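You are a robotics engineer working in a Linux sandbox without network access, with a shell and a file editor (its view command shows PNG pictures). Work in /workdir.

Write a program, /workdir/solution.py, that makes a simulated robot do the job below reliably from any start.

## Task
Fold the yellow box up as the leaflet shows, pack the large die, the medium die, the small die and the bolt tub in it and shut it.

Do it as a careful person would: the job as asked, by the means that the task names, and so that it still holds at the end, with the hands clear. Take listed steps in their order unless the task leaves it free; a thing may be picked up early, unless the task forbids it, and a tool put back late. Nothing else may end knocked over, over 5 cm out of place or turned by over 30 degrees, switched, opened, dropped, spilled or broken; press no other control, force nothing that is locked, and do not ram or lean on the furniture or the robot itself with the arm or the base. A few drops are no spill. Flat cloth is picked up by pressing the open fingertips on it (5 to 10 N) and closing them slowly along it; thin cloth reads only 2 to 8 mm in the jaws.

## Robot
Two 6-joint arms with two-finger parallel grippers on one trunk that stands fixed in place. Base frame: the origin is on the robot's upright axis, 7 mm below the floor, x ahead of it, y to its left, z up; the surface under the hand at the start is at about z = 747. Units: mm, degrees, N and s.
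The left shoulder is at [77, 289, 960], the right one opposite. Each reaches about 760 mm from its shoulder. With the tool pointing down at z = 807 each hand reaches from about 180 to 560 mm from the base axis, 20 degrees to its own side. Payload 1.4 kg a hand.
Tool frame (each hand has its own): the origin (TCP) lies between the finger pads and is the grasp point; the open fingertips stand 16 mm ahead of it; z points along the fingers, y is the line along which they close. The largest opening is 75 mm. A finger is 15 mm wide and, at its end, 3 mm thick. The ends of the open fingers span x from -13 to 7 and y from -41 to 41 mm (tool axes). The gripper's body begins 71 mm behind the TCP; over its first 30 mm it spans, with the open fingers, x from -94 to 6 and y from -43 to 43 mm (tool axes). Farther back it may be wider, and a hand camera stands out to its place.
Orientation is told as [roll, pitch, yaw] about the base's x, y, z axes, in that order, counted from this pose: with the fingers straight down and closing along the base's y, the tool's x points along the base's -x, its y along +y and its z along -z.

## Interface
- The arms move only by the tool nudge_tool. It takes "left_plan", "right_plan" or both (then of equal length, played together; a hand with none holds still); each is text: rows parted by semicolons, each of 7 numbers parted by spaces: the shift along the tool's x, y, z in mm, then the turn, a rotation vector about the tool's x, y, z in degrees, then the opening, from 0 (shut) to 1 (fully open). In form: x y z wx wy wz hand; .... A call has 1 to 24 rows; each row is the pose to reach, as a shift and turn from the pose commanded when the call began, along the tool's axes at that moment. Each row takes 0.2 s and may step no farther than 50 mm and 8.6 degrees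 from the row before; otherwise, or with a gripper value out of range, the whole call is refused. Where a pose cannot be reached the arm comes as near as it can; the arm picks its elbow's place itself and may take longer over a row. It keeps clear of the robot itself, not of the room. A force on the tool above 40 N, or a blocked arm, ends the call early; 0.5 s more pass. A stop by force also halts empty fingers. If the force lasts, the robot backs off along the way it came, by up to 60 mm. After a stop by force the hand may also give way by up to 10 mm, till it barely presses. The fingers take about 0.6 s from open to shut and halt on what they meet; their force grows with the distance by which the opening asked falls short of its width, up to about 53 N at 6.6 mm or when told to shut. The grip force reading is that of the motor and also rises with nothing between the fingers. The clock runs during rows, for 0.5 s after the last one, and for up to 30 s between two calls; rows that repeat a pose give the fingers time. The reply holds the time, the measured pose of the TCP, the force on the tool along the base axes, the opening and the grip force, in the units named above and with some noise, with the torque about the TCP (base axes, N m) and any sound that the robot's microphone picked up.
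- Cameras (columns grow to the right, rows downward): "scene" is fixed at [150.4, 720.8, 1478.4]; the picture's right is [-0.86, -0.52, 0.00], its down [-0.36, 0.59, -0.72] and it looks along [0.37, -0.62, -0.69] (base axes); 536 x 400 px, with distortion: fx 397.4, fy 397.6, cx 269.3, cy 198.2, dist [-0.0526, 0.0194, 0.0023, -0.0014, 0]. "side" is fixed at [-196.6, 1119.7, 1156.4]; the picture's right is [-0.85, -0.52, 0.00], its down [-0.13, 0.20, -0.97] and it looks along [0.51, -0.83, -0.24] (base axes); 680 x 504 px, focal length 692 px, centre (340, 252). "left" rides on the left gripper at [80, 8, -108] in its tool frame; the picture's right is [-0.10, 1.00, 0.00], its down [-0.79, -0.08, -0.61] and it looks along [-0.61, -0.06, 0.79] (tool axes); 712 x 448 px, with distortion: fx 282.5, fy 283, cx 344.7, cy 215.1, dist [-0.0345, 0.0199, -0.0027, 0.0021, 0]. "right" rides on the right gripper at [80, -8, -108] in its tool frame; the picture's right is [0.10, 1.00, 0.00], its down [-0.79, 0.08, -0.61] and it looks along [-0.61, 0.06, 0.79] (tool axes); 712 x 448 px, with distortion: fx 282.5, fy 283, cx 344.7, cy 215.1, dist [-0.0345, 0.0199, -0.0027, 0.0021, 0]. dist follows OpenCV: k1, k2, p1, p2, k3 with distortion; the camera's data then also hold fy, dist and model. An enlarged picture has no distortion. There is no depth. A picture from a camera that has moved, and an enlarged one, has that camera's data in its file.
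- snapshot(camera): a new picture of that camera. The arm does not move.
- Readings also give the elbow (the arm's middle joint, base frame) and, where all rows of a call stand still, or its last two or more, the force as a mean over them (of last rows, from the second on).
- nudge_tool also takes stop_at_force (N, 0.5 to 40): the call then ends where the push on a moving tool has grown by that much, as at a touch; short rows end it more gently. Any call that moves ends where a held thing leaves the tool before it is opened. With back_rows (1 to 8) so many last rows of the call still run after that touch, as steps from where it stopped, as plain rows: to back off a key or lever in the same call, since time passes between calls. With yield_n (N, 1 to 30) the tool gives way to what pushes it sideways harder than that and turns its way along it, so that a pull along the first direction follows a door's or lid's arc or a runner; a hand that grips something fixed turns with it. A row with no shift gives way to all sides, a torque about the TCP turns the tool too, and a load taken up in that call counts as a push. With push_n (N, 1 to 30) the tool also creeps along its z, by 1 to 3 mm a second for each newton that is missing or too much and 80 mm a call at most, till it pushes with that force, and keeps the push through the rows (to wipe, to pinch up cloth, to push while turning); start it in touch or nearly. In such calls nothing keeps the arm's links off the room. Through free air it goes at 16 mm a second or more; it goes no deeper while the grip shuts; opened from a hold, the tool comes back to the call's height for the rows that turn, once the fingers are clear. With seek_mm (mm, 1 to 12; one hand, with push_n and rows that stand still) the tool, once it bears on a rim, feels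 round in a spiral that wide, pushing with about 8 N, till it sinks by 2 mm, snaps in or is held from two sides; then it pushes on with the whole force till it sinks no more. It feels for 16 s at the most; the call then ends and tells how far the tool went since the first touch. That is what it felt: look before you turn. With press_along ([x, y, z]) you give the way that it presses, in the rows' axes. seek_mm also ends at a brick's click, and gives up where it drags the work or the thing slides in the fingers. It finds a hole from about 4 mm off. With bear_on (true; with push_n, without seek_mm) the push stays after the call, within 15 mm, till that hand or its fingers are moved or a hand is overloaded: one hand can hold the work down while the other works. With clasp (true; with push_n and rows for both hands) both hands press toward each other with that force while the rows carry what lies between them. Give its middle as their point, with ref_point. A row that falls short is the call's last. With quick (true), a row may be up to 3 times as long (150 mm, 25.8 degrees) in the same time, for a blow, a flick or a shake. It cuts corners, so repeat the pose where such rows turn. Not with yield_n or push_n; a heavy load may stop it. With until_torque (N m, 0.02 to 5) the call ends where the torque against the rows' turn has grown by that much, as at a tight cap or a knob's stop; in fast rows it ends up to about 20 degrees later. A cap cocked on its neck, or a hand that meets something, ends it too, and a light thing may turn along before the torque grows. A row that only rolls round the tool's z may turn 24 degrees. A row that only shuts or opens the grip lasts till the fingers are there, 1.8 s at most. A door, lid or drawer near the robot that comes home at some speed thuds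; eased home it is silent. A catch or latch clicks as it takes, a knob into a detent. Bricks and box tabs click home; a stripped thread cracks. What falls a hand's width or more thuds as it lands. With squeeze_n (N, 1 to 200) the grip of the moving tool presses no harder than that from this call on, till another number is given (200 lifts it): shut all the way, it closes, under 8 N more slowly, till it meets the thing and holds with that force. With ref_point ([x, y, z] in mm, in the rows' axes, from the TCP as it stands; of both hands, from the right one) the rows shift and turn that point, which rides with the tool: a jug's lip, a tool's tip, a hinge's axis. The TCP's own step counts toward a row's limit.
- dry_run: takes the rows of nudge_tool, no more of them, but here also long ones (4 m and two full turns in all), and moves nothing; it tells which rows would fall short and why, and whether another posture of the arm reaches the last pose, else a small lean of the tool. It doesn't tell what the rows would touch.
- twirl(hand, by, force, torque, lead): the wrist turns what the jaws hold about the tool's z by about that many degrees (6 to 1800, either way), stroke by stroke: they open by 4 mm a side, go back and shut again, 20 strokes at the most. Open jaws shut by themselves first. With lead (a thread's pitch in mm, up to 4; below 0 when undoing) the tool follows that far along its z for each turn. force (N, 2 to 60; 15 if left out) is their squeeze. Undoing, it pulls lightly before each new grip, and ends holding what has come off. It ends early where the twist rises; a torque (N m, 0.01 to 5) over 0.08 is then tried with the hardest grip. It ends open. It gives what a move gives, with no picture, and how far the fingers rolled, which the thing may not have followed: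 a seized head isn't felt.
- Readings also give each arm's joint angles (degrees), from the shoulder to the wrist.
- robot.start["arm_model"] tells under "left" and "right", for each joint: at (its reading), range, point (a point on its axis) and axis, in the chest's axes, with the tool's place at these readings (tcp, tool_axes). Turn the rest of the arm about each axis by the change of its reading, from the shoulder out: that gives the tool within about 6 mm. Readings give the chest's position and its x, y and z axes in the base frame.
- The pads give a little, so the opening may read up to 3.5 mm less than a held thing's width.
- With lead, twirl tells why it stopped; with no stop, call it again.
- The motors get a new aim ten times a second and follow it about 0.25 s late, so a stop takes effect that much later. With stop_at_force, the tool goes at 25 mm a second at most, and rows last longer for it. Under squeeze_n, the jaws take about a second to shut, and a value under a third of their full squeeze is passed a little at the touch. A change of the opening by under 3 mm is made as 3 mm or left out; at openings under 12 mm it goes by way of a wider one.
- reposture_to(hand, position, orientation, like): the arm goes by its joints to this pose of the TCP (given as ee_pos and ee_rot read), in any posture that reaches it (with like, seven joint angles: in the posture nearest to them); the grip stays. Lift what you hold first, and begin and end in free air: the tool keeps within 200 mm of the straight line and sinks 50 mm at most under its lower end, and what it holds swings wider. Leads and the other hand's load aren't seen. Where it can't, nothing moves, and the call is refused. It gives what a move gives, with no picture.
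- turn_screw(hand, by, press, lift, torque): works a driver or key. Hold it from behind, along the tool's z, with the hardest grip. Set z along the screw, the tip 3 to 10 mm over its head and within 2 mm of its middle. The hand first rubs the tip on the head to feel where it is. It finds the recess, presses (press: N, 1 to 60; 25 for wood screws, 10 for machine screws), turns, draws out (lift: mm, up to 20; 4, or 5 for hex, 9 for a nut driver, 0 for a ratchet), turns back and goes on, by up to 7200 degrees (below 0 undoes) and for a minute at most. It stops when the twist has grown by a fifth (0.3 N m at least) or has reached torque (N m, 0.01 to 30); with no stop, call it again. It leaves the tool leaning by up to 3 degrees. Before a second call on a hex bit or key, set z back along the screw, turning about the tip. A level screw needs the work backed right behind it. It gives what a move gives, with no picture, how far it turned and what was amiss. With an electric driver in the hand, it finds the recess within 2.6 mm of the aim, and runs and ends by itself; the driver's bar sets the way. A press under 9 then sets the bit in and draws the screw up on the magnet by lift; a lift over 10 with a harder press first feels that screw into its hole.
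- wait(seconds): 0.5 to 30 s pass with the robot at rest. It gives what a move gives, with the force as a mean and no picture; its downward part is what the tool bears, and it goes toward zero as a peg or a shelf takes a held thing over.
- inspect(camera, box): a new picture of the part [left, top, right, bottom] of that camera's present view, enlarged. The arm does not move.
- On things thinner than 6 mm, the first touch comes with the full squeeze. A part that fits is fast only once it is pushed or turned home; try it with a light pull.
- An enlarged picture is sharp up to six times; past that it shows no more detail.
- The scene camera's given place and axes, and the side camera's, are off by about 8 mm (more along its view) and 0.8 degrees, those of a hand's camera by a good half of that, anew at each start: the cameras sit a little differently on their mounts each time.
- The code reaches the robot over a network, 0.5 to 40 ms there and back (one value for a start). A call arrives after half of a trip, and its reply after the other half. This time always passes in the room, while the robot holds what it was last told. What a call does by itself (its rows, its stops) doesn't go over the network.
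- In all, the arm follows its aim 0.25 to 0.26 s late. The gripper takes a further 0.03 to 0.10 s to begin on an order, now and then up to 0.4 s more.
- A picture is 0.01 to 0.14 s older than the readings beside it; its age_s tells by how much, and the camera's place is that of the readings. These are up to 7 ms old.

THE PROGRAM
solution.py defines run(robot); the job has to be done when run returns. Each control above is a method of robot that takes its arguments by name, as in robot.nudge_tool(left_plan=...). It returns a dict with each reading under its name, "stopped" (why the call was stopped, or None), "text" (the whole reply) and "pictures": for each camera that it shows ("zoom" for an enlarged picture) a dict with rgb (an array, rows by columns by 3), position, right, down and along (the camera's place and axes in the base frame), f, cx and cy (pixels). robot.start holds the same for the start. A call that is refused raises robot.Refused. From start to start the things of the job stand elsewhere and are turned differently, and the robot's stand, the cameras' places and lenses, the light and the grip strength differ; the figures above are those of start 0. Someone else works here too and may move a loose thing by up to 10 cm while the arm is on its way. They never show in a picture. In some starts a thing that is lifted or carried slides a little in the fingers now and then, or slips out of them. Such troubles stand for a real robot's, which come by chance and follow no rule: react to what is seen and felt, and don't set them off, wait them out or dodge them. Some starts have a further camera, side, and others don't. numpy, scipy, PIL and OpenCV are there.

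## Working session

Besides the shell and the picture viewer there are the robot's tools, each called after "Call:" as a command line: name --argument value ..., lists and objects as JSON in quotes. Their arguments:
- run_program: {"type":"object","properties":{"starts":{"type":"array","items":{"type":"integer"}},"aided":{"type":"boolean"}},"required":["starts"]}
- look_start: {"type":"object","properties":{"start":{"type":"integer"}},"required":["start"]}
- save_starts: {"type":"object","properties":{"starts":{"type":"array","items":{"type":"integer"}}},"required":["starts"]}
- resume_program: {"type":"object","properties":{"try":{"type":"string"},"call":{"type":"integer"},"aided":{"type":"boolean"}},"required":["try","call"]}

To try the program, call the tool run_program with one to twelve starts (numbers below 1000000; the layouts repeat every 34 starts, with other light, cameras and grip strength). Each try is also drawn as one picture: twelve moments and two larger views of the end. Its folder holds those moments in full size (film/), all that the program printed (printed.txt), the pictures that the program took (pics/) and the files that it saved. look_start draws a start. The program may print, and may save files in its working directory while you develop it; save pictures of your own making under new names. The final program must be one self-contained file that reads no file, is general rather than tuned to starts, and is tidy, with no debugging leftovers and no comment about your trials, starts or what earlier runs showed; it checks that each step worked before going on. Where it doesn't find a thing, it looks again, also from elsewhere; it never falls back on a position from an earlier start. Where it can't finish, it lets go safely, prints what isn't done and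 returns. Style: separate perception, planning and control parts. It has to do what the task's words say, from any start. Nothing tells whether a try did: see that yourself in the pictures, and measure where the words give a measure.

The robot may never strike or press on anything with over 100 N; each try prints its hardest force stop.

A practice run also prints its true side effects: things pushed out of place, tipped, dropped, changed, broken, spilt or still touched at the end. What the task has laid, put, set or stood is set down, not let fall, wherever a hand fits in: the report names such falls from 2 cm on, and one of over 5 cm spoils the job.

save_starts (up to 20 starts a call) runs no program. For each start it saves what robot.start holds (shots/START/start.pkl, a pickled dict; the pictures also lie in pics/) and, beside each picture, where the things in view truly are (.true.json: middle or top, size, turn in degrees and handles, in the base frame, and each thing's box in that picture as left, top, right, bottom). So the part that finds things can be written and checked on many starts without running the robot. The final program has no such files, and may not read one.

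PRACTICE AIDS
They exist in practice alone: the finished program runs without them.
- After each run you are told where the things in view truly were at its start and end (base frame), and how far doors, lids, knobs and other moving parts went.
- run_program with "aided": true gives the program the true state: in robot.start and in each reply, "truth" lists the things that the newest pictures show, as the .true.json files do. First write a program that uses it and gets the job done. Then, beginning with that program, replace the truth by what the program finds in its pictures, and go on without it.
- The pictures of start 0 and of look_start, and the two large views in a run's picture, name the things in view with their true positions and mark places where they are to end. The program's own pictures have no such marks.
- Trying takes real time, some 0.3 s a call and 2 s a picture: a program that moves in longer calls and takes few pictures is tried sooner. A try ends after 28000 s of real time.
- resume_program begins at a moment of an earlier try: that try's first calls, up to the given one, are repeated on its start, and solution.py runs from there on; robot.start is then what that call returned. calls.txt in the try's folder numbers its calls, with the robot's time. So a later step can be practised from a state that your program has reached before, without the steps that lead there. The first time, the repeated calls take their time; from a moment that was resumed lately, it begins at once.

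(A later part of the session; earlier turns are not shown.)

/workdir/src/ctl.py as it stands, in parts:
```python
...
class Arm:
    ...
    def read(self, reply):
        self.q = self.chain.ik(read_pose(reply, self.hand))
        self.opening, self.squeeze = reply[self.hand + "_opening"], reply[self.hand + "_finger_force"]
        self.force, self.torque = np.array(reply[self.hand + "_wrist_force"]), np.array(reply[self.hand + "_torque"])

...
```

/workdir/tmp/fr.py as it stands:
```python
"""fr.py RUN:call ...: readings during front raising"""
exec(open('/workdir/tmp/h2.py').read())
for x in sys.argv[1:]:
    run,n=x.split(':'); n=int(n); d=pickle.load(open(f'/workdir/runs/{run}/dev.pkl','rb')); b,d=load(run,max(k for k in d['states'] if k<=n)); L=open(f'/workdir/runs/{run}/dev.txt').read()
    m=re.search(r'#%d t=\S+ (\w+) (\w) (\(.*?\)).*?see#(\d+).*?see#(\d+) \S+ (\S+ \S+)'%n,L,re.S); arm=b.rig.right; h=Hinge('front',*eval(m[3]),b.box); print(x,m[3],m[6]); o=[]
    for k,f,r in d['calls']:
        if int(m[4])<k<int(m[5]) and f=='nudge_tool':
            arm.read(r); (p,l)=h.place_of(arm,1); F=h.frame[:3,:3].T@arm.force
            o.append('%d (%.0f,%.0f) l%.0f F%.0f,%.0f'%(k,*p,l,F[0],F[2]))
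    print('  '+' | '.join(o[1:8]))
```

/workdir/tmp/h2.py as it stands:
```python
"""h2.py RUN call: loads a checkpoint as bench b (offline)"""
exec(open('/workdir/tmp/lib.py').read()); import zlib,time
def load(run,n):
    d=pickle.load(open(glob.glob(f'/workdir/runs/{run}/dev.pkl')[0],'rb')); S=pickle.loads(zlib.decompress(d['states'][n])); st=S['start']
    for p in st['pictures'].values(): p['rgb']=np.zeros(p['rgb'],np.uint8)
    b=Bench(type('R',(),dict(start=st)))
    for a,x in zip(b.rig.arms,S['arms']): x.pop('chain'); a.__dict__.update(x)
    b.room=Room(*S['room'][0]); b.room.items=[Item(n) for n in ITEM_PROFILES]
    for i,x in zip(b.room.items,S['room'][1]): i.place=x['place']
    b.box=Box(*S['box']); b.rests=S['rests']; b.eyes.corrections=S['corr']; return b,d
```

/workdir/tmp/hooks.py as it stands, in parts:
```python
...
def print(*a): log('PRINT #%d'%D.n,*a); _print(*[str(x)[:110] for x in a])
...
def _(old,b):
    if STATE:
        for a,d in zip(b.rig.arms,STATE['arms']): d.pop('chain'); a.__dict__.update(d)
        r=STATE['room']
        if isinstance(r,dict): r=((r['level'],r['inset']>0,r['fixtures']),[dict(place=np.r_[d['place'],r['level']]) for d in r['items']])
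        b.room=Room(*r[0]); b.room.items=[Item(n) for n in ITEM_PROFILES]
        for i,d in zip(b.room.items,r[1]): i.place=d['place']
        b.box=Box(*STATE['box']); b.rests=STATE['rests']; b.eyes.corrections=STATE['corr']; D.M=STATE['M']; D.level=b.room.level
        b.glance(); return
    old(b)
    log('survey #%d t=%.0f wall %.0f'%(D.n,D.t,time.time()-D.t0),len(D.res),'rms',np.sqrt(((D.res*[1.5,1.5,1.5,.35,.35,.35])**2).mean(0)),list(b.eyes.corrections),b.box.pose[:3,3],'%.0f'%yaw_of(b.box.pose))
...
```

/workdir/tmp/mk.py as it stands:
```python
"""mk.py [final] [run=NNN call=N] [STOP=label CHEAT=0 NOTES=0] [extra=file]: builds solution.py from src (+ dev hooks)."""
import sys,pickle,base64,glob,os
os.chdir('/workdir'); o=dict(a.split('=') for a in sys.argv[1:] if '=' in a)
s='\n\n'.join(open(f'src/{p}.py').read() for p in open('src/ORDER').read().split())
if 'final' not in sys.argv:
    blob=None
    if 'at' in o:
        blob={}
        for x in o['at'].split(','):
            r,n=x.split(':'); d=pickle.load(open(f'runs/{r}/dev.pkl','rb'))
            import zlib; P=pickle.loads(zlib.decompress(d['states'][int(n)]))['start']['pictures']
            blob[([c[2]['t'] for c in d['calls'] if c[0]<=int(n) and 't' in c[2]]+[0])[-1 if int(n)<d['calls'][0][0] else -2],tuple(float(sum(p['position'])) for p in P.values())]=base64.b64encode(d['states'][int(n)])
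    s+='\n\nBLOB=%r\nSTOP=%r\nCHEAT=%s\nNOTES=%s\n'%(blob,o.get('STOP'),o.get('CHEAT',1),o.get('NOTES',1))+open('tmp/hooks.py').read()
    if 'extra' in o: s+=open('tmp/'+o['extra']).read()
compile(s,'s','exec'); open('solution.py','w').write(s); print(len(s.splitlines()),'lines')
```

```bash
cd /workdir && cat src/packing.py src/plan.py && cat tmp/lg.py tmp/ro.py
```

```text
LID_RANGES = {"back": (10, 92), "lid": (-10, 98)}


def take_up(bench, item, way):
    """Finds an item close by, grips it and lifts it."""
    rig, arm, grip = bench.rig, way.arm, way.keys[0]
    bench.make_way(arm, way.keys)
    bench.travel(arm, grip @ APPROACH, way.opening)
    rig.settle(arm, tolerance=3)
    seen_at, likeness = sight(item, bench.eyes.from_hand(arm), bench.box)
    if likeness < ITEM_SEEN or np.linalg.norm(seen_at - item.place) > 22:
        raise Hindered(f"the {item.name} is not where it was")
    grip = pose(p=seen_at - item.place) @ grip
    rig.go({arm: [grip @ APPROACH, grip @ pose(p=(0, 0, -10))]}, 60)
    rig.settle(arm, tolerance=2)
    rig.go({arm: grip}, 40)
    rig.set_grip({arm: 0}, squeeze_n=25 if item.lidded else 45)
    check_hold(arm, item)
    item.place = None
    rig.go({arm: Step(arm.pose_at(raised(arm, grip, bench.room.level + 50)), force=(0, 0, item.weight))}, 80)
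    check_hold(arm, item)


def check_hold(arm, item):
    if arm.opening < item.radius or arm.squeeze < 10:
        raise Hindered(f"the {item.name} is not in the hand")


def set_down(bench, item, way):
    """Carries the held item to its place, stands it there and looks whether it does stand."""
    rig, arm, release = bench.rig, way.arm, way.keys[1]
    bench.travel(arm, above(release, OVER_WALL), weight=item.weight)
    rig.settle(arm, tolerance=2)
    check_hold(arm, item)
    rig.go({arm: [Step(above(release, 8), force=(0, 0, item.weight)), Step(release, force=(0, 0, -3), speed=15)]}, 50)
    check_hold(arm, item)
    rig.go({arm: [Step(release, arm.opening + 12)] * 3 + [above(release, OVER_WALL)]}, 70, squeeze_n=200)
    rig.set_grip({arm: 1})
    item.place, likeness, _ = pinpoint(item, way.place, [bench.eyes.from_hand(arm)], bench.box)
    if likeness < ITEM_SEEN:
        bench.find()


def transfer(bench, item, way):
    if way.cost > OUT_OF_REACH:
        raise GiveUp(f"the {item.name} is out of reach")
    try:
        take_up(bench, item, way)
        set_down(bench, item, way)
        item.shifts += 1
    except Hindered:
        item.failures[way.arm, way.tilt] += 1
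        raise


def way_aside(bench, item):
    """The way to stand an item on a free part of the table that is easy to reach."""
    return best_transfer(bench.room, bench.box, bench.rig.arms, item, free_places(bench.room, bench.box, bench.rig.right, item))


def is_packed(box, item):
    return panel_at(apply(inv(box.pose), item.place[None])[:, :2])[0] == 0


def pack(bench, item):
    """Puts an item into a free corner of the box; one that stands too far off is first brought nearer."""
    way = best_transfer(bench.room, bench.box, bench.rig.arms, item, free_corners(bench.room, bench.box, item))
    if way.cost > 12 and item.shifts < 3 and (aside := way_aside(bench, item)).cost < way.cost - 6:
        way = aside
    transfer(bench, item, way)


def on_flap(hinge, lid, flap, along, deeper=0.0, force=(0, 0)):
    """The waypoint, seen from the front wall's crease, with shut fingers on the flap of the lowered lid."""
    place = [-2 * FLOOR_HALF - deeper, WALL] + LID * ray(90 - lid) + along * ray(90 - lid - flap)
    return hinge.step(place, -40, 0, force=force)


def tuck_flap(bench, lowering, tucking, deeper):
    """One hand pushes the flap in and the other lowers the lid. Tells whether that sank so far that the flap must be inside."""
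    rig, upper, lower = bench.rig, lowering.arm, tucking.arm
    bench.glance([lower], {"lid": (50, 75)})
    hinge, front = lowering.hinge.on(bench.box), tucking.hinge.on(bench.box)
    lid, flap = bench.box.folds["back"] + bench.box.folds["lid"] - 90, bench.box.folds["flap"]
    misread = hinge.place_of(upper)[0][1] - under_lid(90, lid, 95)[1]
    rig.go({lower: on_flap(front, lid, flap - 28, 36)})
    rig.settle(lower, tolerance=2)
    rig.go({lower: [on_flap(front, lid, angle, 31, more, 2 * ray(-lid - angle)) for angle, more in np.linspace((flap, 0), (113, deeper), 5)]}, 30)
    bench.note("tucked", lower)
    for press in (4, 8):
        rig.go({upper: on_lid(hinge, 90, 80, 95, -35, (-1, -press)), lower: on_flap(front, 80, 108, 15, deeper, (-2, -press / 4))}, 20)
        bench.note("lowered", upper)
        if hinge.place_of(upper)[0][1] - np.clip(misread, -5, 5) < under_lid(90, 78, 95)[1]:
            return True
    rig.go({upper: on_lid(hinge, 90, 64, 95, -35),
            lower: [on_flap(front, 64, *place) for place in ((113, 20, deeper), (70, 34), (flap - 28, 65))]}, 30)
    return False


def shut_lid(bench, lowering, tucking):
    """One hand lowers the lid, the other tucks its flap in behind the front wall, and the first presses it home."""
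    rig, upper, lower = bench.rig, lowering.arm, tucking.arm
    bench.make_way(upper, bench.box.pose @ lowering.keys)
    _, lid, along = raise_back_wall(bench, lowering, 92)
    hinge = lowering.hinge.on(bench.box)
    rig.go({upper: [on_lid(hinge, 90, *stage, -35) for stage in np.linspace((lid, along), (66, 95), 6)[1:]]}, 50)
    rig.settle(upper, tolerance=2)
    bench.box = bench.box.folded({"back": 90, "lid": 66, "flap": min(bench.box.folds["flap"], 56)})
    bench.travel(lower, on_flap(tucking.hinge.on(bench.box), 66, bench.box.folds["flap"] - 28, 65).T, 0)
    if not any(tuck_flap(bench, lowering, tucking, deeper) for deeper in (6, 11, 16)):
        raise Hindered("the flap does not go in")
    rig.go({lower: [tucking.hinge.on(bench.box).hand(place, -40) for place in ((8, 64), (60, 100))]}, 50)
    press_home(bench, lowering)


def press_home(bench, lowering):
    """Presses the lid down, lets go, and looks after a while whether it has stayed there."""
    rig, arm, hinge = bench.rig, lowering.arm, lowering.hinge.on(bench.box)
    rig.go({arm: [on_lid(hinge, 90, 90, 100, -35, (0, -4)), on_lid(hinge, 90, 92, 100, -35, (0, -8))]}, 30)
    bench.note("home", arm)
    rig.go({arm: [on_lid(hinge, 90, angle, 100, -35) for angle in (90, 70, 50, 20)]}, 50)
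    bench.box = bench.box.folded({"back": 88, "lid": 91, "flap": 88, "near_wing": 92, "far_wing": 92})
    rig.take(rig.robot.wait(seconds=5))
    bench.observe(rig.arms, LID_RANGES)
def all_attitudes():
    """Tool orientations, upright or tilted up to 40 degrees any way, and their tilts."""
    tilts = [(0, 0)] + list(product((10, 20, 30, 40), range(0, 360, 30)))
    R = [rot([-sind(way), cosd(way), 0], tilt) @ rot("z", heading) @ TOOL_DOWN
         for tilt, way in tilts for heading in range(0, 360, 15)]
    return np.array(R), np.repeat([tilt for tilt, _ in tilts], 24)


ATTITUDES, TILTS = all_attitudes()
JOINT_STEPS = np.array([4.0, 4.5, 4.5, 6.5, 6.5, 7.5])


def shortfall(value, least, scale):
    """A cost that is nil down to the least value wanted and grows steeply below it."""
    return (np.maximum(least - value, 0) / scale) ** 4


def strain(arm, q):
    """Cost of postures near a joint's limit or with the arm stretched out."""
    slack = arm.slack(q)
    return shortfall(slack, 13, 5) + 100 * (slack < 3) + (np.maximum(60 - q[..., 2], 0) / 15) ** 2


def crowding(room, arm, q, opening):
    """Cost of postures near the trunk or the things on the table."""
    balls = arm_balls(arm, q, opening)
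    trunk = np.minimum(trunk_clearance(balls), trunk_clearance(arm_balls(arm, q, opening, as_read=True)))
    return shortfall(trunk, 24, 10) + shortfall(room.clearance(balls), 16, 7)


def raised(arm, T, level):
    """Motor angles with the fingertips raised to a level, and drawn in if the reach asks for it."""
    T = above(T, max(0, level - tip_of(T)[2]))
    inward = unit((arm.chain.points[0] - T[:3, 3]) * [1, 1, 0])
    q = arm.angles(np.array([pose(p=inward * pull) @ T for pull in range(0, 160, 10)]))
    return np.clip(q[(arm.slack(q) > 4).argmax()], arm.chain.low + 2, arm.chain.high - 2)


def detours(room, arm, goal, end):
    """Lists of postures by which to go to a goal, the most direct first: over the top, swinging drawn in, or round the trunk."""
    for height in (0, 75, 110, 160, 240):
        first, last = (raised(arm, T, room.level + height) for T in (arm.aim, goal))
        yield [arm.q_aim, first, last, end]
        if height > 100:
            middle = arm.pose_at((first + last) / 2)
            rounds = [raised(arm, pose(p=(0, arm.side * aside, 0)) @ middle, room.level + height) for aside in (90, 170)]
            for via in [np.r_[last[0], first[1:]], np.r_[first[0], last[1:]], *rounds]:
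                yield [arm.q_aim, first, via, last, end]


def route(room, box, arm, other, goal, opening, carried=0.0):
    """Motor angles, row by row, that take a hand through free air to a pose, and by how much (mm) they lack room."""
    end = arm.solve(goal)[0]
    best = (np.inf, None)
    for stops in detours(room, arm, goal, end):
        rows = np.vstack([np.linspace(a, b, int(np.ceil(np.max(np.abs(b - a) / JOINT_STEPS) - 0.02)) + 1)[1:]
                          for a, b in zip(stops, stops[1:])] + [end])
        q = np.vstack([arm.q_aim, rows])
        centres, radii = balls = arm_balls(arm, q, opening)
        gaps = np.array([box.clearance(balls) - carried, room.clearance(balls) - carried, trunk_clearance(balls),
                         (centres[..., 2] - radii).min(1) - room.level,
                         arm_clearance(arm, q, opening, other, other.q_aim, other.opening)])
        wanted = np.minimum([18, 22, 25, 25, 55], gaps[:, [0, -1]].min(1) - 3)
        lack = (wanted - gaps.min(1)).max()
        if lack < best[0]:
            best = (lack, rows)
        if lack <= 0:
            break
    return best[1], best[0]


def in_hand_view(arm, poses, points):
    """For tool poses, how large each point looks to the hand camera: nil where the fingers or the frame hide it."""
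    cameras = poses @ arm.mount
    local = (points - cameras[..., None, :3, 3]) @ cameras[..., :3, :3]
    depth = np.maximum(local[..., 2], 1)
    across, down = np.abs(local[..., 0]) / depth, local[..., 1] / depth
    return ((across < 1.15) & (down > -0.7) & (down < np.clip(across - 0.5, 0, 0.6))) * 200 / np.linalg.norm(local, axis=-1)


def lookouts(room, box, arm, other, points, heights=(80, 130), count=150):
    """Free postures from which the hand camera has the best view of some points, the best first."""
    tips = np.array(list(product(range(240, 600, 40), arm.side * np.arange(-280, 480, 40), room.level + np.array(heights))))
    tips = tips[np.argsort(np.linalg.norm(tips - points.mean(0), axis=1))[:90 * len(heights)]]
    poses = poses_of(ATTITUDES[TILTS <= 30][::5, None], tips).reshape(-1, 4, 4)
    q = arm.angles(poses)
    easy = strain(arm, q) < 0.3
    q = q[easy][np.argsort(-in_hand_view(arm, poses[easy], points).sum(1))[:4 * count]]
    free = (trunk_clearance(arm_balls(arm, q, JAWS)) > 40) & (room.clearance(arm_balls(arm, q, JAWS)) > 35)
    free &= box.clearance(arm_balls(arm, q, JAWS)) > 22
    return q[free & (arm_clearance(arm, q, JAWS, other, other.q_aim, other.opening) > 70)][:count]


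def spread_out(postures, count, start):
    """A few postures that differ most from each other, in an order that is quick to go through."""
    picked = [postures[0]]
    while len(picked) < count:
        gaps = np.linalg.norm((postures[:, None] - picked) * [2, 1.5, 1, 1, 1.5, 0.6], axis=-1)
        picked.append(postures[gaps.min(1).argmax()])
    tour = [start]
    while picked:
        tour.append(picked.pop(int(np.argmin([np.abs((q - tour[-1]) / JOINT_STEPS).max() for q in picked]))))
    return tour[1:]


def resting_pose(room, box, arm, eyes):
    """A pose to the arm's own side in which it hides little of the work from the fixed cameras."""
    tips = np.array(list(product((230, 280, 330, 380), arm.side * np.arange(400, 660, 50), [room.level + 190])))
    attitudes = np.array([rot("z", arm.side * heading) @ TOOL_DOWN for heading in (0, 40, 80)])
    poses = poses_of(attitudes[:, None], tips).reshape(-1, 4, 4)
    q = arm.angles(poses)
    centres, radii = arm_balls(arm, q, JAWS)
    cost = strain(arm, q) + crowding(room, arm, q, JAWS) + np.abs(poses[:, 1, 3]) / 1500
    work = apply(box.pose, list(product((-130, 0, 130), (-300, -150, -70, 70, 150, 280), [20])))
    for eye, weight in zip(eyes, (2, 0.7)):
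        aside = np.linalg.norm(np.cross(centres[..., None, :] - eye, unit(work - eye)), axis=-1)
        cost = cost + weight * (aside < radii[:, None]).any(1).mean(1)
    return poses[cost.argmin()]
"""lg.py RUN [fromcall]: compact log"""
import sys,glob,re
for d in sorted(glob.glob(f'/workdir/runs/{sys.argv[1]}*')):
    out=[]; last=None; n0=int(sys.argv[2]) if len(sys.argv)>2 and sys.argv[2]!='v' else 0; on=not n0
    for l in open(d+'/dev.txt').read().splitlines():
        m=re.match(r'#(\d+) t=(\S+) (\w+) (\w)(.*)',l)
        if m and int(m[1])>=n0: on=True
        if not on or (not any('#' in o[:3] for o in out) and l.startswith(('   find','survey')) and not n0 and 'v' not in sys.argv) or 'left the tool' in l or l.startswith('mount') or 'frame off' in l: continue
        if m:
            if m[3] in('carry','drag'): out.append(f'\n#{m[1]} {m[3]} {m[4]}{m[5]}'); last=None
            elif m[3]!=last: out.append(f'\n#{m[1]} {m[3]} {m[4]}:'); last=m[3]
            continue
        m=re.match(r'\s+see#(\d+) \(.*?\) (.*?) ?agree (\S+)/(\d+)(.*)',l)
        if m:
            s=','.join(x.split('=')[1] for x in m[2].split()); e=m[5]
            if float(m[3])<.7: e=f' ag{m[3]}'+e
            t=re.search(r' TRUE (.*?) SEEN (.*?)( POSE.*| tilt.*|$)',e)
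            if t:
                p=[(a,b.split('=')[1]) for a,b in zip(t[1].split(),t[2].split())]; p=[f'{a}(seen {b})' for a,b in p if abs(float(a.split('=')[1])-float(b))>6]
                e=e.replace(t[0],''.join(' '+x for x in p)+t[3])
            if s or e: out.append(' '+s+(f' [#{m[1]}{e}]' if e else ''))
        else: out.append('\n'+l[:170]); last=None
    print('==',d.split('/')[-1],''.join(out))
"""ro.py RUN..: front and roll attempts"""
import sys,glob,re
for run in sorted(sum([glob.glob(f'runs/{r}*') for r in sys.argv[1:]],[])):
    o=[]; on=False
    for l in open(run+'/dev.txt'):
        m=re.match(r'#(\d+) t=\S+ (\w+) \w (\(.*?\))?',l)
        if m:
            on=m[2] in('front','roll')
            if on: o.append('\n  #%s %s%s'%(m[1],m[2][0].upper(),m[3].replace(' ','')))
        elif on:
            if 'rolling' in l: t=re.search(r'tip \[(.*?)\].*op (\S+)(.*)',l); o.append('y,z=%.0f,%.0f op%.0f'%(*map(float,t[1].split()[1:]),float(t[2]))+' '+'/'.join(re.findall(r'(?:front|top|inner)=(\S+)',t[3])))
            if 'pinched' in l: o.append('p'+''.join(re.findall(r'top=(\S+)',l)))
            if 'click' in l: o.append('CLICK')
            if 'force on' in l and 'PRINT' not in l: o.append('STOP')
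            if 'front=' in l and 'see#' in l and 'roll=' in l: o.append('-> %s,%s'%re.search(r'front=(\S+) roll=(\S+)',l).groups()+(' T:'+l.split('TRUE ')[1].split(' SEEN')[0] if 'TRUE' in l else ''))
    print(run[5:],*o)
```

```bash
cd /workdir && python - <<'E'
s=open('tmp/hooks.py').read()
s=s.replace("    if STATE:\n        R.start=deepcopy(STATE['start']);","    if STATE:\n        if BUMP and STATE['left']>=5: STATE['left']+=1\n        R.start=deepcopy(STATE['start']);")
open('tmp/hooks.py','w').write(s)
s=open('tmp/mk.py').read()
s=s.replace("NOTES=%s\\n'%(blob,o.get('STOP'),o.get('CHEAT',1),o.get('NOTES',1))","NOTES=%s\\nBUMP=%s\\n'%(blob,o.get('STOP'),o.get('CHEAT',0),o.get('NOTES',1),o.get('BUMP',0))")
open('tmp/mk.py','w').write(s)
E
python tmp/mk.py at=135_start82:465,135_start84:419,135_start81:331 STOP=near_wing BUMP=1
```

```text
2665 lines
```

Call:
resume_program --try "135_start82" --call 465 --aided true

```text
start 82: the program ran to its end; ended at 1231 s after 90 calls; force stops 2, the hardest at 52 N; side effects: none; picture: runs/137_start82/film.png
truly, at the start (base frame, mm): yellow box middle [510.0, 215.0, 741.0], turned 10.0 degrees; large die middle [585.0, -47.0, 756.0], turned -90.0 degrees; yellow box inside top [509.0, 217.0, 742.0], turned 10.0 degrees; medium die middle [713.0, -37.0, 754.0], turned 5.0 degrees; small die middle [416.0, -11.0, 753.0], turned 124.0 degrees; bolt tub middle [679.0, -103.0, 755.0], turned -176.0 degrees; yellow box left side middle [400.0, 196.0, 741.0], turned to 0.0 degrees (shut 90.0, open 0.0); yellow box left front ear middle [417.0, 100.0, 741.0], turned to -0.0 degrees (shut 90.0, open 0.0); yellow box left back ear middle [384.0, 290.0, 741.0], turned to 0.0 degrees (shut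 90.0, open 0.0); yellow box inner wall middle [535.0, 67.0, 741.0], turned to 0.0 degrees (shut 90.0, open 0.0); yellow box wall top middle [530.0, 94.0, 741.0], turned to -0.0 degrees (shut 90.0, open 0.0); yellow box left lid wing middle [379.0, 384.0, 741.0], turned to 0.0 degrees (shut 90.0, open 0.0); yellow box front wall middle [526.0, 121.0, 741.0], turned to -0.0 degrees (shut 90.0, open 0.0); yellow box back wall middle [493.0, 309.0, 741.0], turned to -0.0 degrees (shut 90.0, open 0.0); yellow box lid middle [478.0, 399.0, 741.0], turned to -0.0 degrees (shut 90.0, open 0.0); yellow box right side middle [619.0, 234.0, 741.0], turned to 0.0 degrees (shut 90.0, open 0.0)
truly, at the end (base frame, mm): yellow box middle [426.0, 154.0, 741.0], turned -19.0 degrees; large die middle [585.0, -47.0, 756.0], turned -90.0 degrees; yellow box inside top [427.0, 155.0, 742.0], turned -19.0 degrees; medium die middle [713.0, -37.0, 754.0], turned 5.0 degrees; small die middle [416.0, -11.0, 753.0], turned 124.0 degrees; bolt tub middle [679.0, -103.0, 755.0], turned -176.0 degrees; yellow box wall top middle [404.0, 89.0, 789.0], turned to 90.9 degrees (shut 90.0, open 0.0); yellow box inner wall middle [405.0, 93.0, 765.0], turned to 88.2 degrees (shut 90.0, open 0.0); yellow box front wall middle [403.0, 86.0, 765.0], turned to 89.4 degrees (shut 90.0, open 0.0); yellow box left back ear middle [392.0, 238.0, 765.0], turned to 88.4 degrees (shut 90.0, open 0.0); yellow box right back ear middle [505.0, 198.0, 765.0], turned to 90.6 degrees (shut 90.0, open 0.0); yellow box back wall middle [457.0, 244.0, 741.0], turned to 0.0 degrees (shut 90.0, open 0.0); yellow box left front ear middle [349.0, 108.0, 765.0], turned to 89.6 degrees (shut 90.0, open 0.0); yellow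 box right front ear middle [458.0, 70.0, 765.0], turned to 89.6 degrees (shut 90.0, open 0.0); yellow box left side middle [344.0, 182.0, 765.0], turned to 89.6 degrees (shut 90.0, open 0.0); yellow box right side middle [508.0, 125.0, 765.0], turned to 89.6 degrees (shut 90.0, open 0.0)
truly, parts that move: yellow box left side turns from 90 (shut) to 0 (open) degrees: 0 at the start, 0 to 143.7 on the way, 89.6 at the end; yellow box left front ear turns from 90 (shut) to 0 (open) degrees: -0 at the start, -17.1 to 163.2 on the way, 89.6 at the end; yellow box left back ear turns from 90 (shut) to 0 (open) degrees: 0 at the start, -17.1 to 163.3 on the way, 88.4 at the end; yellow box inner wall turns from 90 (shut) to 0 (open) degrees: 0 at the start, -0.3 to 101.8 on the way, 88.2 at the end; yellow box wall top turns from 90 (shut) to 0 (open) degrees: -0 at the start, -0.5 to 96.6 on the way, 90.9 at the end; yellow box left lid wing turns from 90 (shut) to 0 (open) degrees: 0 at the start, 0 to 0.2 on the way, 0.2 at the end; yellow box front wall turns from 90 (shut) to 0 (open) degrees: -0 at the start, -7.8 to 92.3 on the way, 89.4 at the end; yellow box back wall turns from 90 (shut) to 0 (open) degrees: -0 at the start, -0.7 to 2.1 on the way, 0 at the end
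```

Call:
resume_program --try "135_start84" --call 419 --aided true

```text
start 84: the program ran to its end; ended at 1201 s after 101 calls; force stops 0; side effects: none; picture: runs/138_start84/film.png
truly, at the start (base frame, mm): yellow box middle [480.0, 136.0, 743.0], turned 22.0 degrees; large die middle [538.0, -173.0, 758.0], turned 32.0 degrees; yellow box inside top [479.0, 137.0, 745.0], turned 22.0 degrees; medium die middle [655.0, -109.0, 757.0], turned -105.0 degrees; small die middle [435.0, -94.0, 756.0], turned 44.0 degrees; bolt tub middle [553.0, -85.0, 757.0], turned -140.0 degrees; yellow box left back ear middle [342.0, 183.0, 743.0], turned to 0.0 degrees (shut 90.0, open 0.0); yellow box left side middle [377.0, 95.0, 743.0], turned to -0.0 degrees (shut 90.0, open 0.0); yellow box back wall middle [445.0, 225.0, 743.0], turned to -0.0 degrees (shut 90.0, open 0.0); yellow box left lid wing middle [317.0, 275.0, 743.0], turned to 0.0 degrees (shut 90.0, open 0.0); yellow box lid middle [411.0, 309.0, 743.0], turned to -0.0 degrees (shut 90.0, open 0.0); yellow box left front ear middle [413.0, 4.0, 743.0], turned to -0.0 degrees (shut 90.0, open 0.0); yellow box front wall middle [515.0, 47.0, 743.0], turned to -0.0 degrees (shut 90.0, open 0.0); yellow box right back ear middle [548.0, 265.0, 743.0], turned to 0.0 degrees (shut 90.0, open 0.0); yellow box lid flap middle [380.0, 389.0, 743.0], turned to 0.0 degrees (shut 90.0, open 0.0); yellow box right lid wing middle [503.0, 349.0, 743.0], turned to 0.0 degrees (shut 90.0, open 0.0)
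truly, at the end (base frame, mm): yellow box middle [430.0, 75.0, 743.0], turned -11.0 degrees; large die middle [490.0, -89.0, 758.0], turned 36.0 degrees; yellow box inside top [431.0, 77.0, 745.0], turned -11.0 degrees; medium die middle [655.0, -109.0, 757.0], turned -105.0 degrees; small die middle [435.0, -94.0, 756.0], turned 44.0 degrees; bolt tub middle [553.0, -85.0, 757.0], turned -140.0 degrees; yellow box wall top middle [417.0, 8.0, 791.0], turned to 90.4 degrees (shut 90.0, open 0.0); yellow box left back ear middle [385.0, 154.0, 767.0], turned to 90.9 degrees (shut 90.0, open 0.0); yellow box inner wall middle [417.0, 12.0, 767.0], turned to 88.8 degrees (shut 90.0, open 0.0); yellow box front wall middle [416.0, 5.0, 767.0], turned to 89.4 degrees (shut 90.0, open 0.0); yellow box left front ear middle [360.0, 20.0, 767.0], turned to 89.6 degrees (shut 90.0, open 0.0); yellow box back wall middle [449.0, 169.0, 743.0], turned to 0.0 degrees (shut 90.0, open 0.0); yellow box right back ear middle [502.0, 130.0, 767.0], turned to 91.3 degrees (shut 90.0, open 0.0); yellow box right front ear middle [473.0, -3.0, 767.0], turned to 89.6 degrees (shut 90.0, open 0.0); yellow box left side middle [345.0, 93.0, 767.0], turned to 89.5 degrees (shut 90.0, open 0.0); yellow box right side middle [515.0, 58.0, 767.0], turned to 89.5 degrees (shut 90.0, open 0.0)
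truly, parts that move: yellow box left back ear turns from 90 (shut) to 0 (open) degrees: 0 at the start, -22.8 to 165 on the way, 90.9 at the end; yellow box left side turns from 90 (shut) to 0 (open) degrees: -0 at the start, -0 to 145.7 on the way, 89.5 at the end; yellow box back wall turns from 90 (shut) to 0 (open) degrees: -0 at the start, -1.2 to 1.4 on the way, 0 at the end; yellow box left lid wing turns from 90 (shut) to 0 (open) degrees: 0 at the start, 0 to 0 on the way, 0 at the end; yellow box lid turns from 90 (shut) to 0 (open) degrees: -0 at the start, -0 to 0.2 on the way, -0 at the end; yellow box left front ear turns from 90 (shut) to 0 (open) degrees: -0 at the start, -22.8 to 162.8 on the way, 89.6 at the end; yellow box front wall turns from 90 (shut) to 0 (open) degrees: -0 at the start, -6.3 to 90.7 on the way, 89.4 at the end; yellow box right back ear turns from 90 (shut) to 0 (open) degrees: 0 at the start, -27.6 to 165 on the way, 91.3 at the end
```

```bash
cd /workdir && cat runs/137*/dev.txt runs/138*/dev.txt | cut -c1-200
```

```text
  see#466 (427,198,-9)  agree 0.97/348
#466 t=1054/875 top r (-15, -1, 20) pin [-45.  15.] tilt 10
  see#473 (427,198,-9)  agree 0.96/344
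   creased#479 tip [ -21.6 -120.3    5.2] dev [ -6.5  -9.8 -14.8] op 12.9 front=-0 top=76 inner=14 ns=74 nfe=86 ffe=82
  see#483 (428,198,-9) front=27 roll=42 agree 0.91/428
   find#487 1 ['l2', 's1', 'm3', 'b2']
   find#489 2 ['l3', 'm2', 's1', 'b4']
   find#492 3 ['l3', 'm2', 's3', 'b4']
#492 t=1112 carry l to (430,160,-20)
  see#503 (433,161,-20)  agree 0.90/443
#503 t=1136/955 roll r (0, 1, 10) pin [ 0. 42.] tilt 20
  see#511 (433,161,-20)  agree 0.94/304
   [517]  stopped in row 6 (right hand): the force on the tool passed its limit 
   rolling#517 tip [  0.3 -68.   47.9] dev [0. 0. 0.] op 40.2 front=91 top=84 inner=12 nfe=119 fs=91 ffe=110
  see#521 (433,159,-20) front=48 roll=48 agree 0.94/388
#522 t=1172/989 roll r (0, 1, 10) pin [ 0. 42.] tilt 20
  see#531 (433,159,-20)  agree 0.97/323
   rolling#537 tip [ -5.3 -78.8   3.4] dev [ -5.3 -20.  -40.8] op 44.4 front=89 top=97 inner=62 fs=90
   [543] click, click 
   pinched#543 tip [ -4.3 -72.4  13.3] dev [-4.2 -3.2 -5.2] op 9.1 front=90 top=80 inner=100 fs=89
   pinched#549 tip [ -4.2 -74.9   8. ] dev [ -4.2  -5.7 -10.5] op 9.1 front=90 top=94 inner=87 fs=90
  see#554 (431,155,-20)  agree 0.94/360 moved 4/0
END #555 t=1231 wall 1059
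  see#420 (448,193,-7)  agree 0.95/347
#420 t=992/744 top r (-15, -1, 20) pin [ 0. 42.] tilt 20
  see#424 (448,193,-7)  agree 0.94/273
   creased#429 tip [ -21.8 -123.2    2.8] dev [ -6.8 -12.8 -17.2] op 12.7 front=-0 top=70 inner=15 back=0 nfe=86
  see#433 (448,192,-7) front=25 roll=40 agree 0.93/396
#434 t=1018/768 front r (-15, -1, 20) pin [ 0. 15.] tilt 30
  see#439 (448,192,-7)  agree 0.93/321
  see#448 (448,192,-7) front=28 roll=41 agree 0.93/426
   find#453 1 ['m2', 'b1']
   find#455 2 ['m2', 's6', 'l5', 'b6']
   find#458 3 ['s6', 'm2', 'l5', 'b2']
#458 t=1074 carry l to (415,80,-10)
  see#473 (414,79,-10)  agree 0.90/477
#473 t=1109/835 roll r (-20, -1, 0) pin [ 0. 42.] tilt 20
  see#478 (415,78,-10)  agree 0.95/286
   rolling#483 tip [-26.6 -76.2  33.5] dev [ -6.6 -15.5 -10.6] op 40.5 front=83 top=91 inner=20 nfe=98 fs=90
  see#487 (415,77,-10) front=42 roll=58 agree 0.90/412
#488 t=1142/864 roll r (-20, -1, 0) pin [ 0. 42.] tilt 20
  see#494 (415,78,-10)  agree 0.96/280
   rolling#499 tip [-27.9 -80.3   1.1] dev [ -7.9 -22.5 -36.5] op 46.5 front=89 top=85 inner=80 fs=90
   pinched#504 tip [-25.3 -71.1  11.3] dev [-5.3 -2.  -6.2] op 8.7 front=90 top=79 inner=101 fs=89
   [509] click, click 
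   pinched#509 tip [-25.1 -72.3   6.4] dev [ -5.1  -3.2 -11.1] op 8.7 front=90 top=88 inner=92 fs=89
   pinched#514 tip [-25.7 -72.7   6. ] dev [ -5.7  -3.6 -11.5] op 8.7 front=90 top=93 inner=88 fs=90
  see#519 (416,75,-11)  agree 0.93/330
END #520 t=1201 wall 928
```

```bash
cd /workdir && python tmp/lg.py 135_start81 300 | grep -v find# | head -30; python tmp/fr.py 135_start81:331 | head -30; python tmp/lg.py 135_start79 300 | grep -v find# | head -12; python tmp/lg.py 135_start83 690 | head -20; python -c "
import pickle
for r in ('81','79','83','87'): print(r,list(pickle.load(open(f'runs/135_start{r}/dev.pkl','rb'))['states']))"
```

```text
== 135_start81 
#306 near_front_ear l:  [#312 nfe=86(seen -1)] 84
  examined#331 ns=69 nfe=87 nbe=90 fs=79 ffe=79 fbe=91
#331 front r: -0,-3 -0,-2 -1,-1 -2,-0 -0,-2 -1,-3 -1,-2
PRINT #432 Not done: the front does not fold
END #438 t=978 wall 977
135_start81:331 (0, 1, 0) front=-0 roll=-3
  339 (113,35) l-10 F-1,3 | 340 (114,4) l-10 F0,2 | 341 (114,4) l-10 F2,2 | 342 (114,4) l-10 F4,2 | 343 (97,-0) l-10 F19,14 | 344 (25,82) l-17 F7,1 | 345 (-19,84) l-13 F10,-2
== 135_start79 
#304 carry l to (340,100,40)  [#315 moved 4/0]
#315 near_front_ear r:  [#322 nbe=-16(seen -1)]
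   settle#328 r [6.5, 5.8, 5.1, 2.0, 2.7] 86
#345 carry l to (370,100,60)  [#357 moved 5/0 nbe=-16(seen -3)]
#357 near_back_ear l:  [#365 ag0.69]
PRINT #366 Trying again: left hand out of reach, approached as far as the arm can row 19 (row 19: the arm would meet the other arm; short by 3.0 mm and 0.0 degrees)
  examined#380 ns=82 nfe=84 nbe=-15 fs=80 ffe=82 fbe=87
#388 near_back_ear l:
   settle#395 r [3.5, 7.7, 3.2, 3.9, 4.5]
PRINT #398 Trying again: left hand out of reach, approached as far as the arm can row 19 (row 19: the arm would meet the other arm; short by 9.0 mm and 1.0 degrees)
  examined#412 ns=81 nfe=84 nbe=-16 fs=80 ffe=82 fbe=87
== 135_start83 
#694 back l:
   pushed#702 tip [ -0.8  39.8 143.8] dev [-0.8  3.9 -4.1] op 0.0 lid=18 flap=50 38,6 [#706 ag0.57]
#707 t=1678 pack -
   find#710 1 ['m5', 's152', 'l252']
   find#712 2 ['l4', 's138', 'b3']
   find#714 3 ['m2', 'l4', 's4', 'b3']
   move#714 m L (518,10)>(444,-78) tilt -20 cost 2
   settle#721 l [6.7, 5.7, 4.7, 5.4, 5.3]
   spot#722 medium die shift [ 3.5 -1.   0. ] like 0.80 err 4
   spot#735 medium die shift [-3.   1.5] like 0.92 err 5
#735 t=1737 pack -
   find#738 1 ['m4', 's149', 'l253']
   find#740 2 ['m4', 'l4', 's6', 'b4']
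   move#740 m R (436,-70)>(444,-78) tilt 0 cost 0
   spot#743 medium die shift [-1.7 -0.4 -1.8] like 0.89 err 5
   spot#756 medium die shift [-2.5 -1. ] like 0.89 err 5
#756 t=1781 pack -
   find#758 1 ['m3', 's149', 'l252']
   find#760 2 ['m1', 'l4', 'b4']
81 [55, 71, 81, 89, 100, 110, 120, 130, 148, 157, 169, 178, 187, 197, 206, 230, 245, 260, 274, 290, 306, 323, 331, 349, 362, 375, 388, 402, 418, 432]
79 [80, 96, 105, 114, 124, 134, 150, 160, 170, 189, 199, 209, 219, 225, 243, 261, 280, 295, 315, 336, 357, 388, 420, 448, 476, 504, 532, 562]
83 [60, 78, 88, 99, 118, 128, 140, 164, 182, 194, 217, 228, 238, 246, 261, 286, 300, 320, 346, 378, 393, 400, 419, 434, 452, 468, 509, 521, 529, 542, 553, 563, 574, 585, 596, 613, 629, 640, 652, 663, 669, 685, 707, 735, 756, 778, 799, 824, 843, 864, 885, 903, 928, 955, 978, 998, 1024, 1044, 1065, 1089, 1108, 1128, 1152, 1179, 1205, 1230, 1255, 1284]
87 [58, 77, 88, 99, 110, 120, 139, 157, 174, 192, 204, 215, 226, 238, 249, 259, 277, 294, 311, 331, 356, 372, 380, 398, 435, 454, 465, 475, 496, 507, 518, 530, 544, 558, 571, 589, 598, 618, 626, 644, 663, 687, 707, 728, 744, 766, 791, 801, 827, 836, 845]
```

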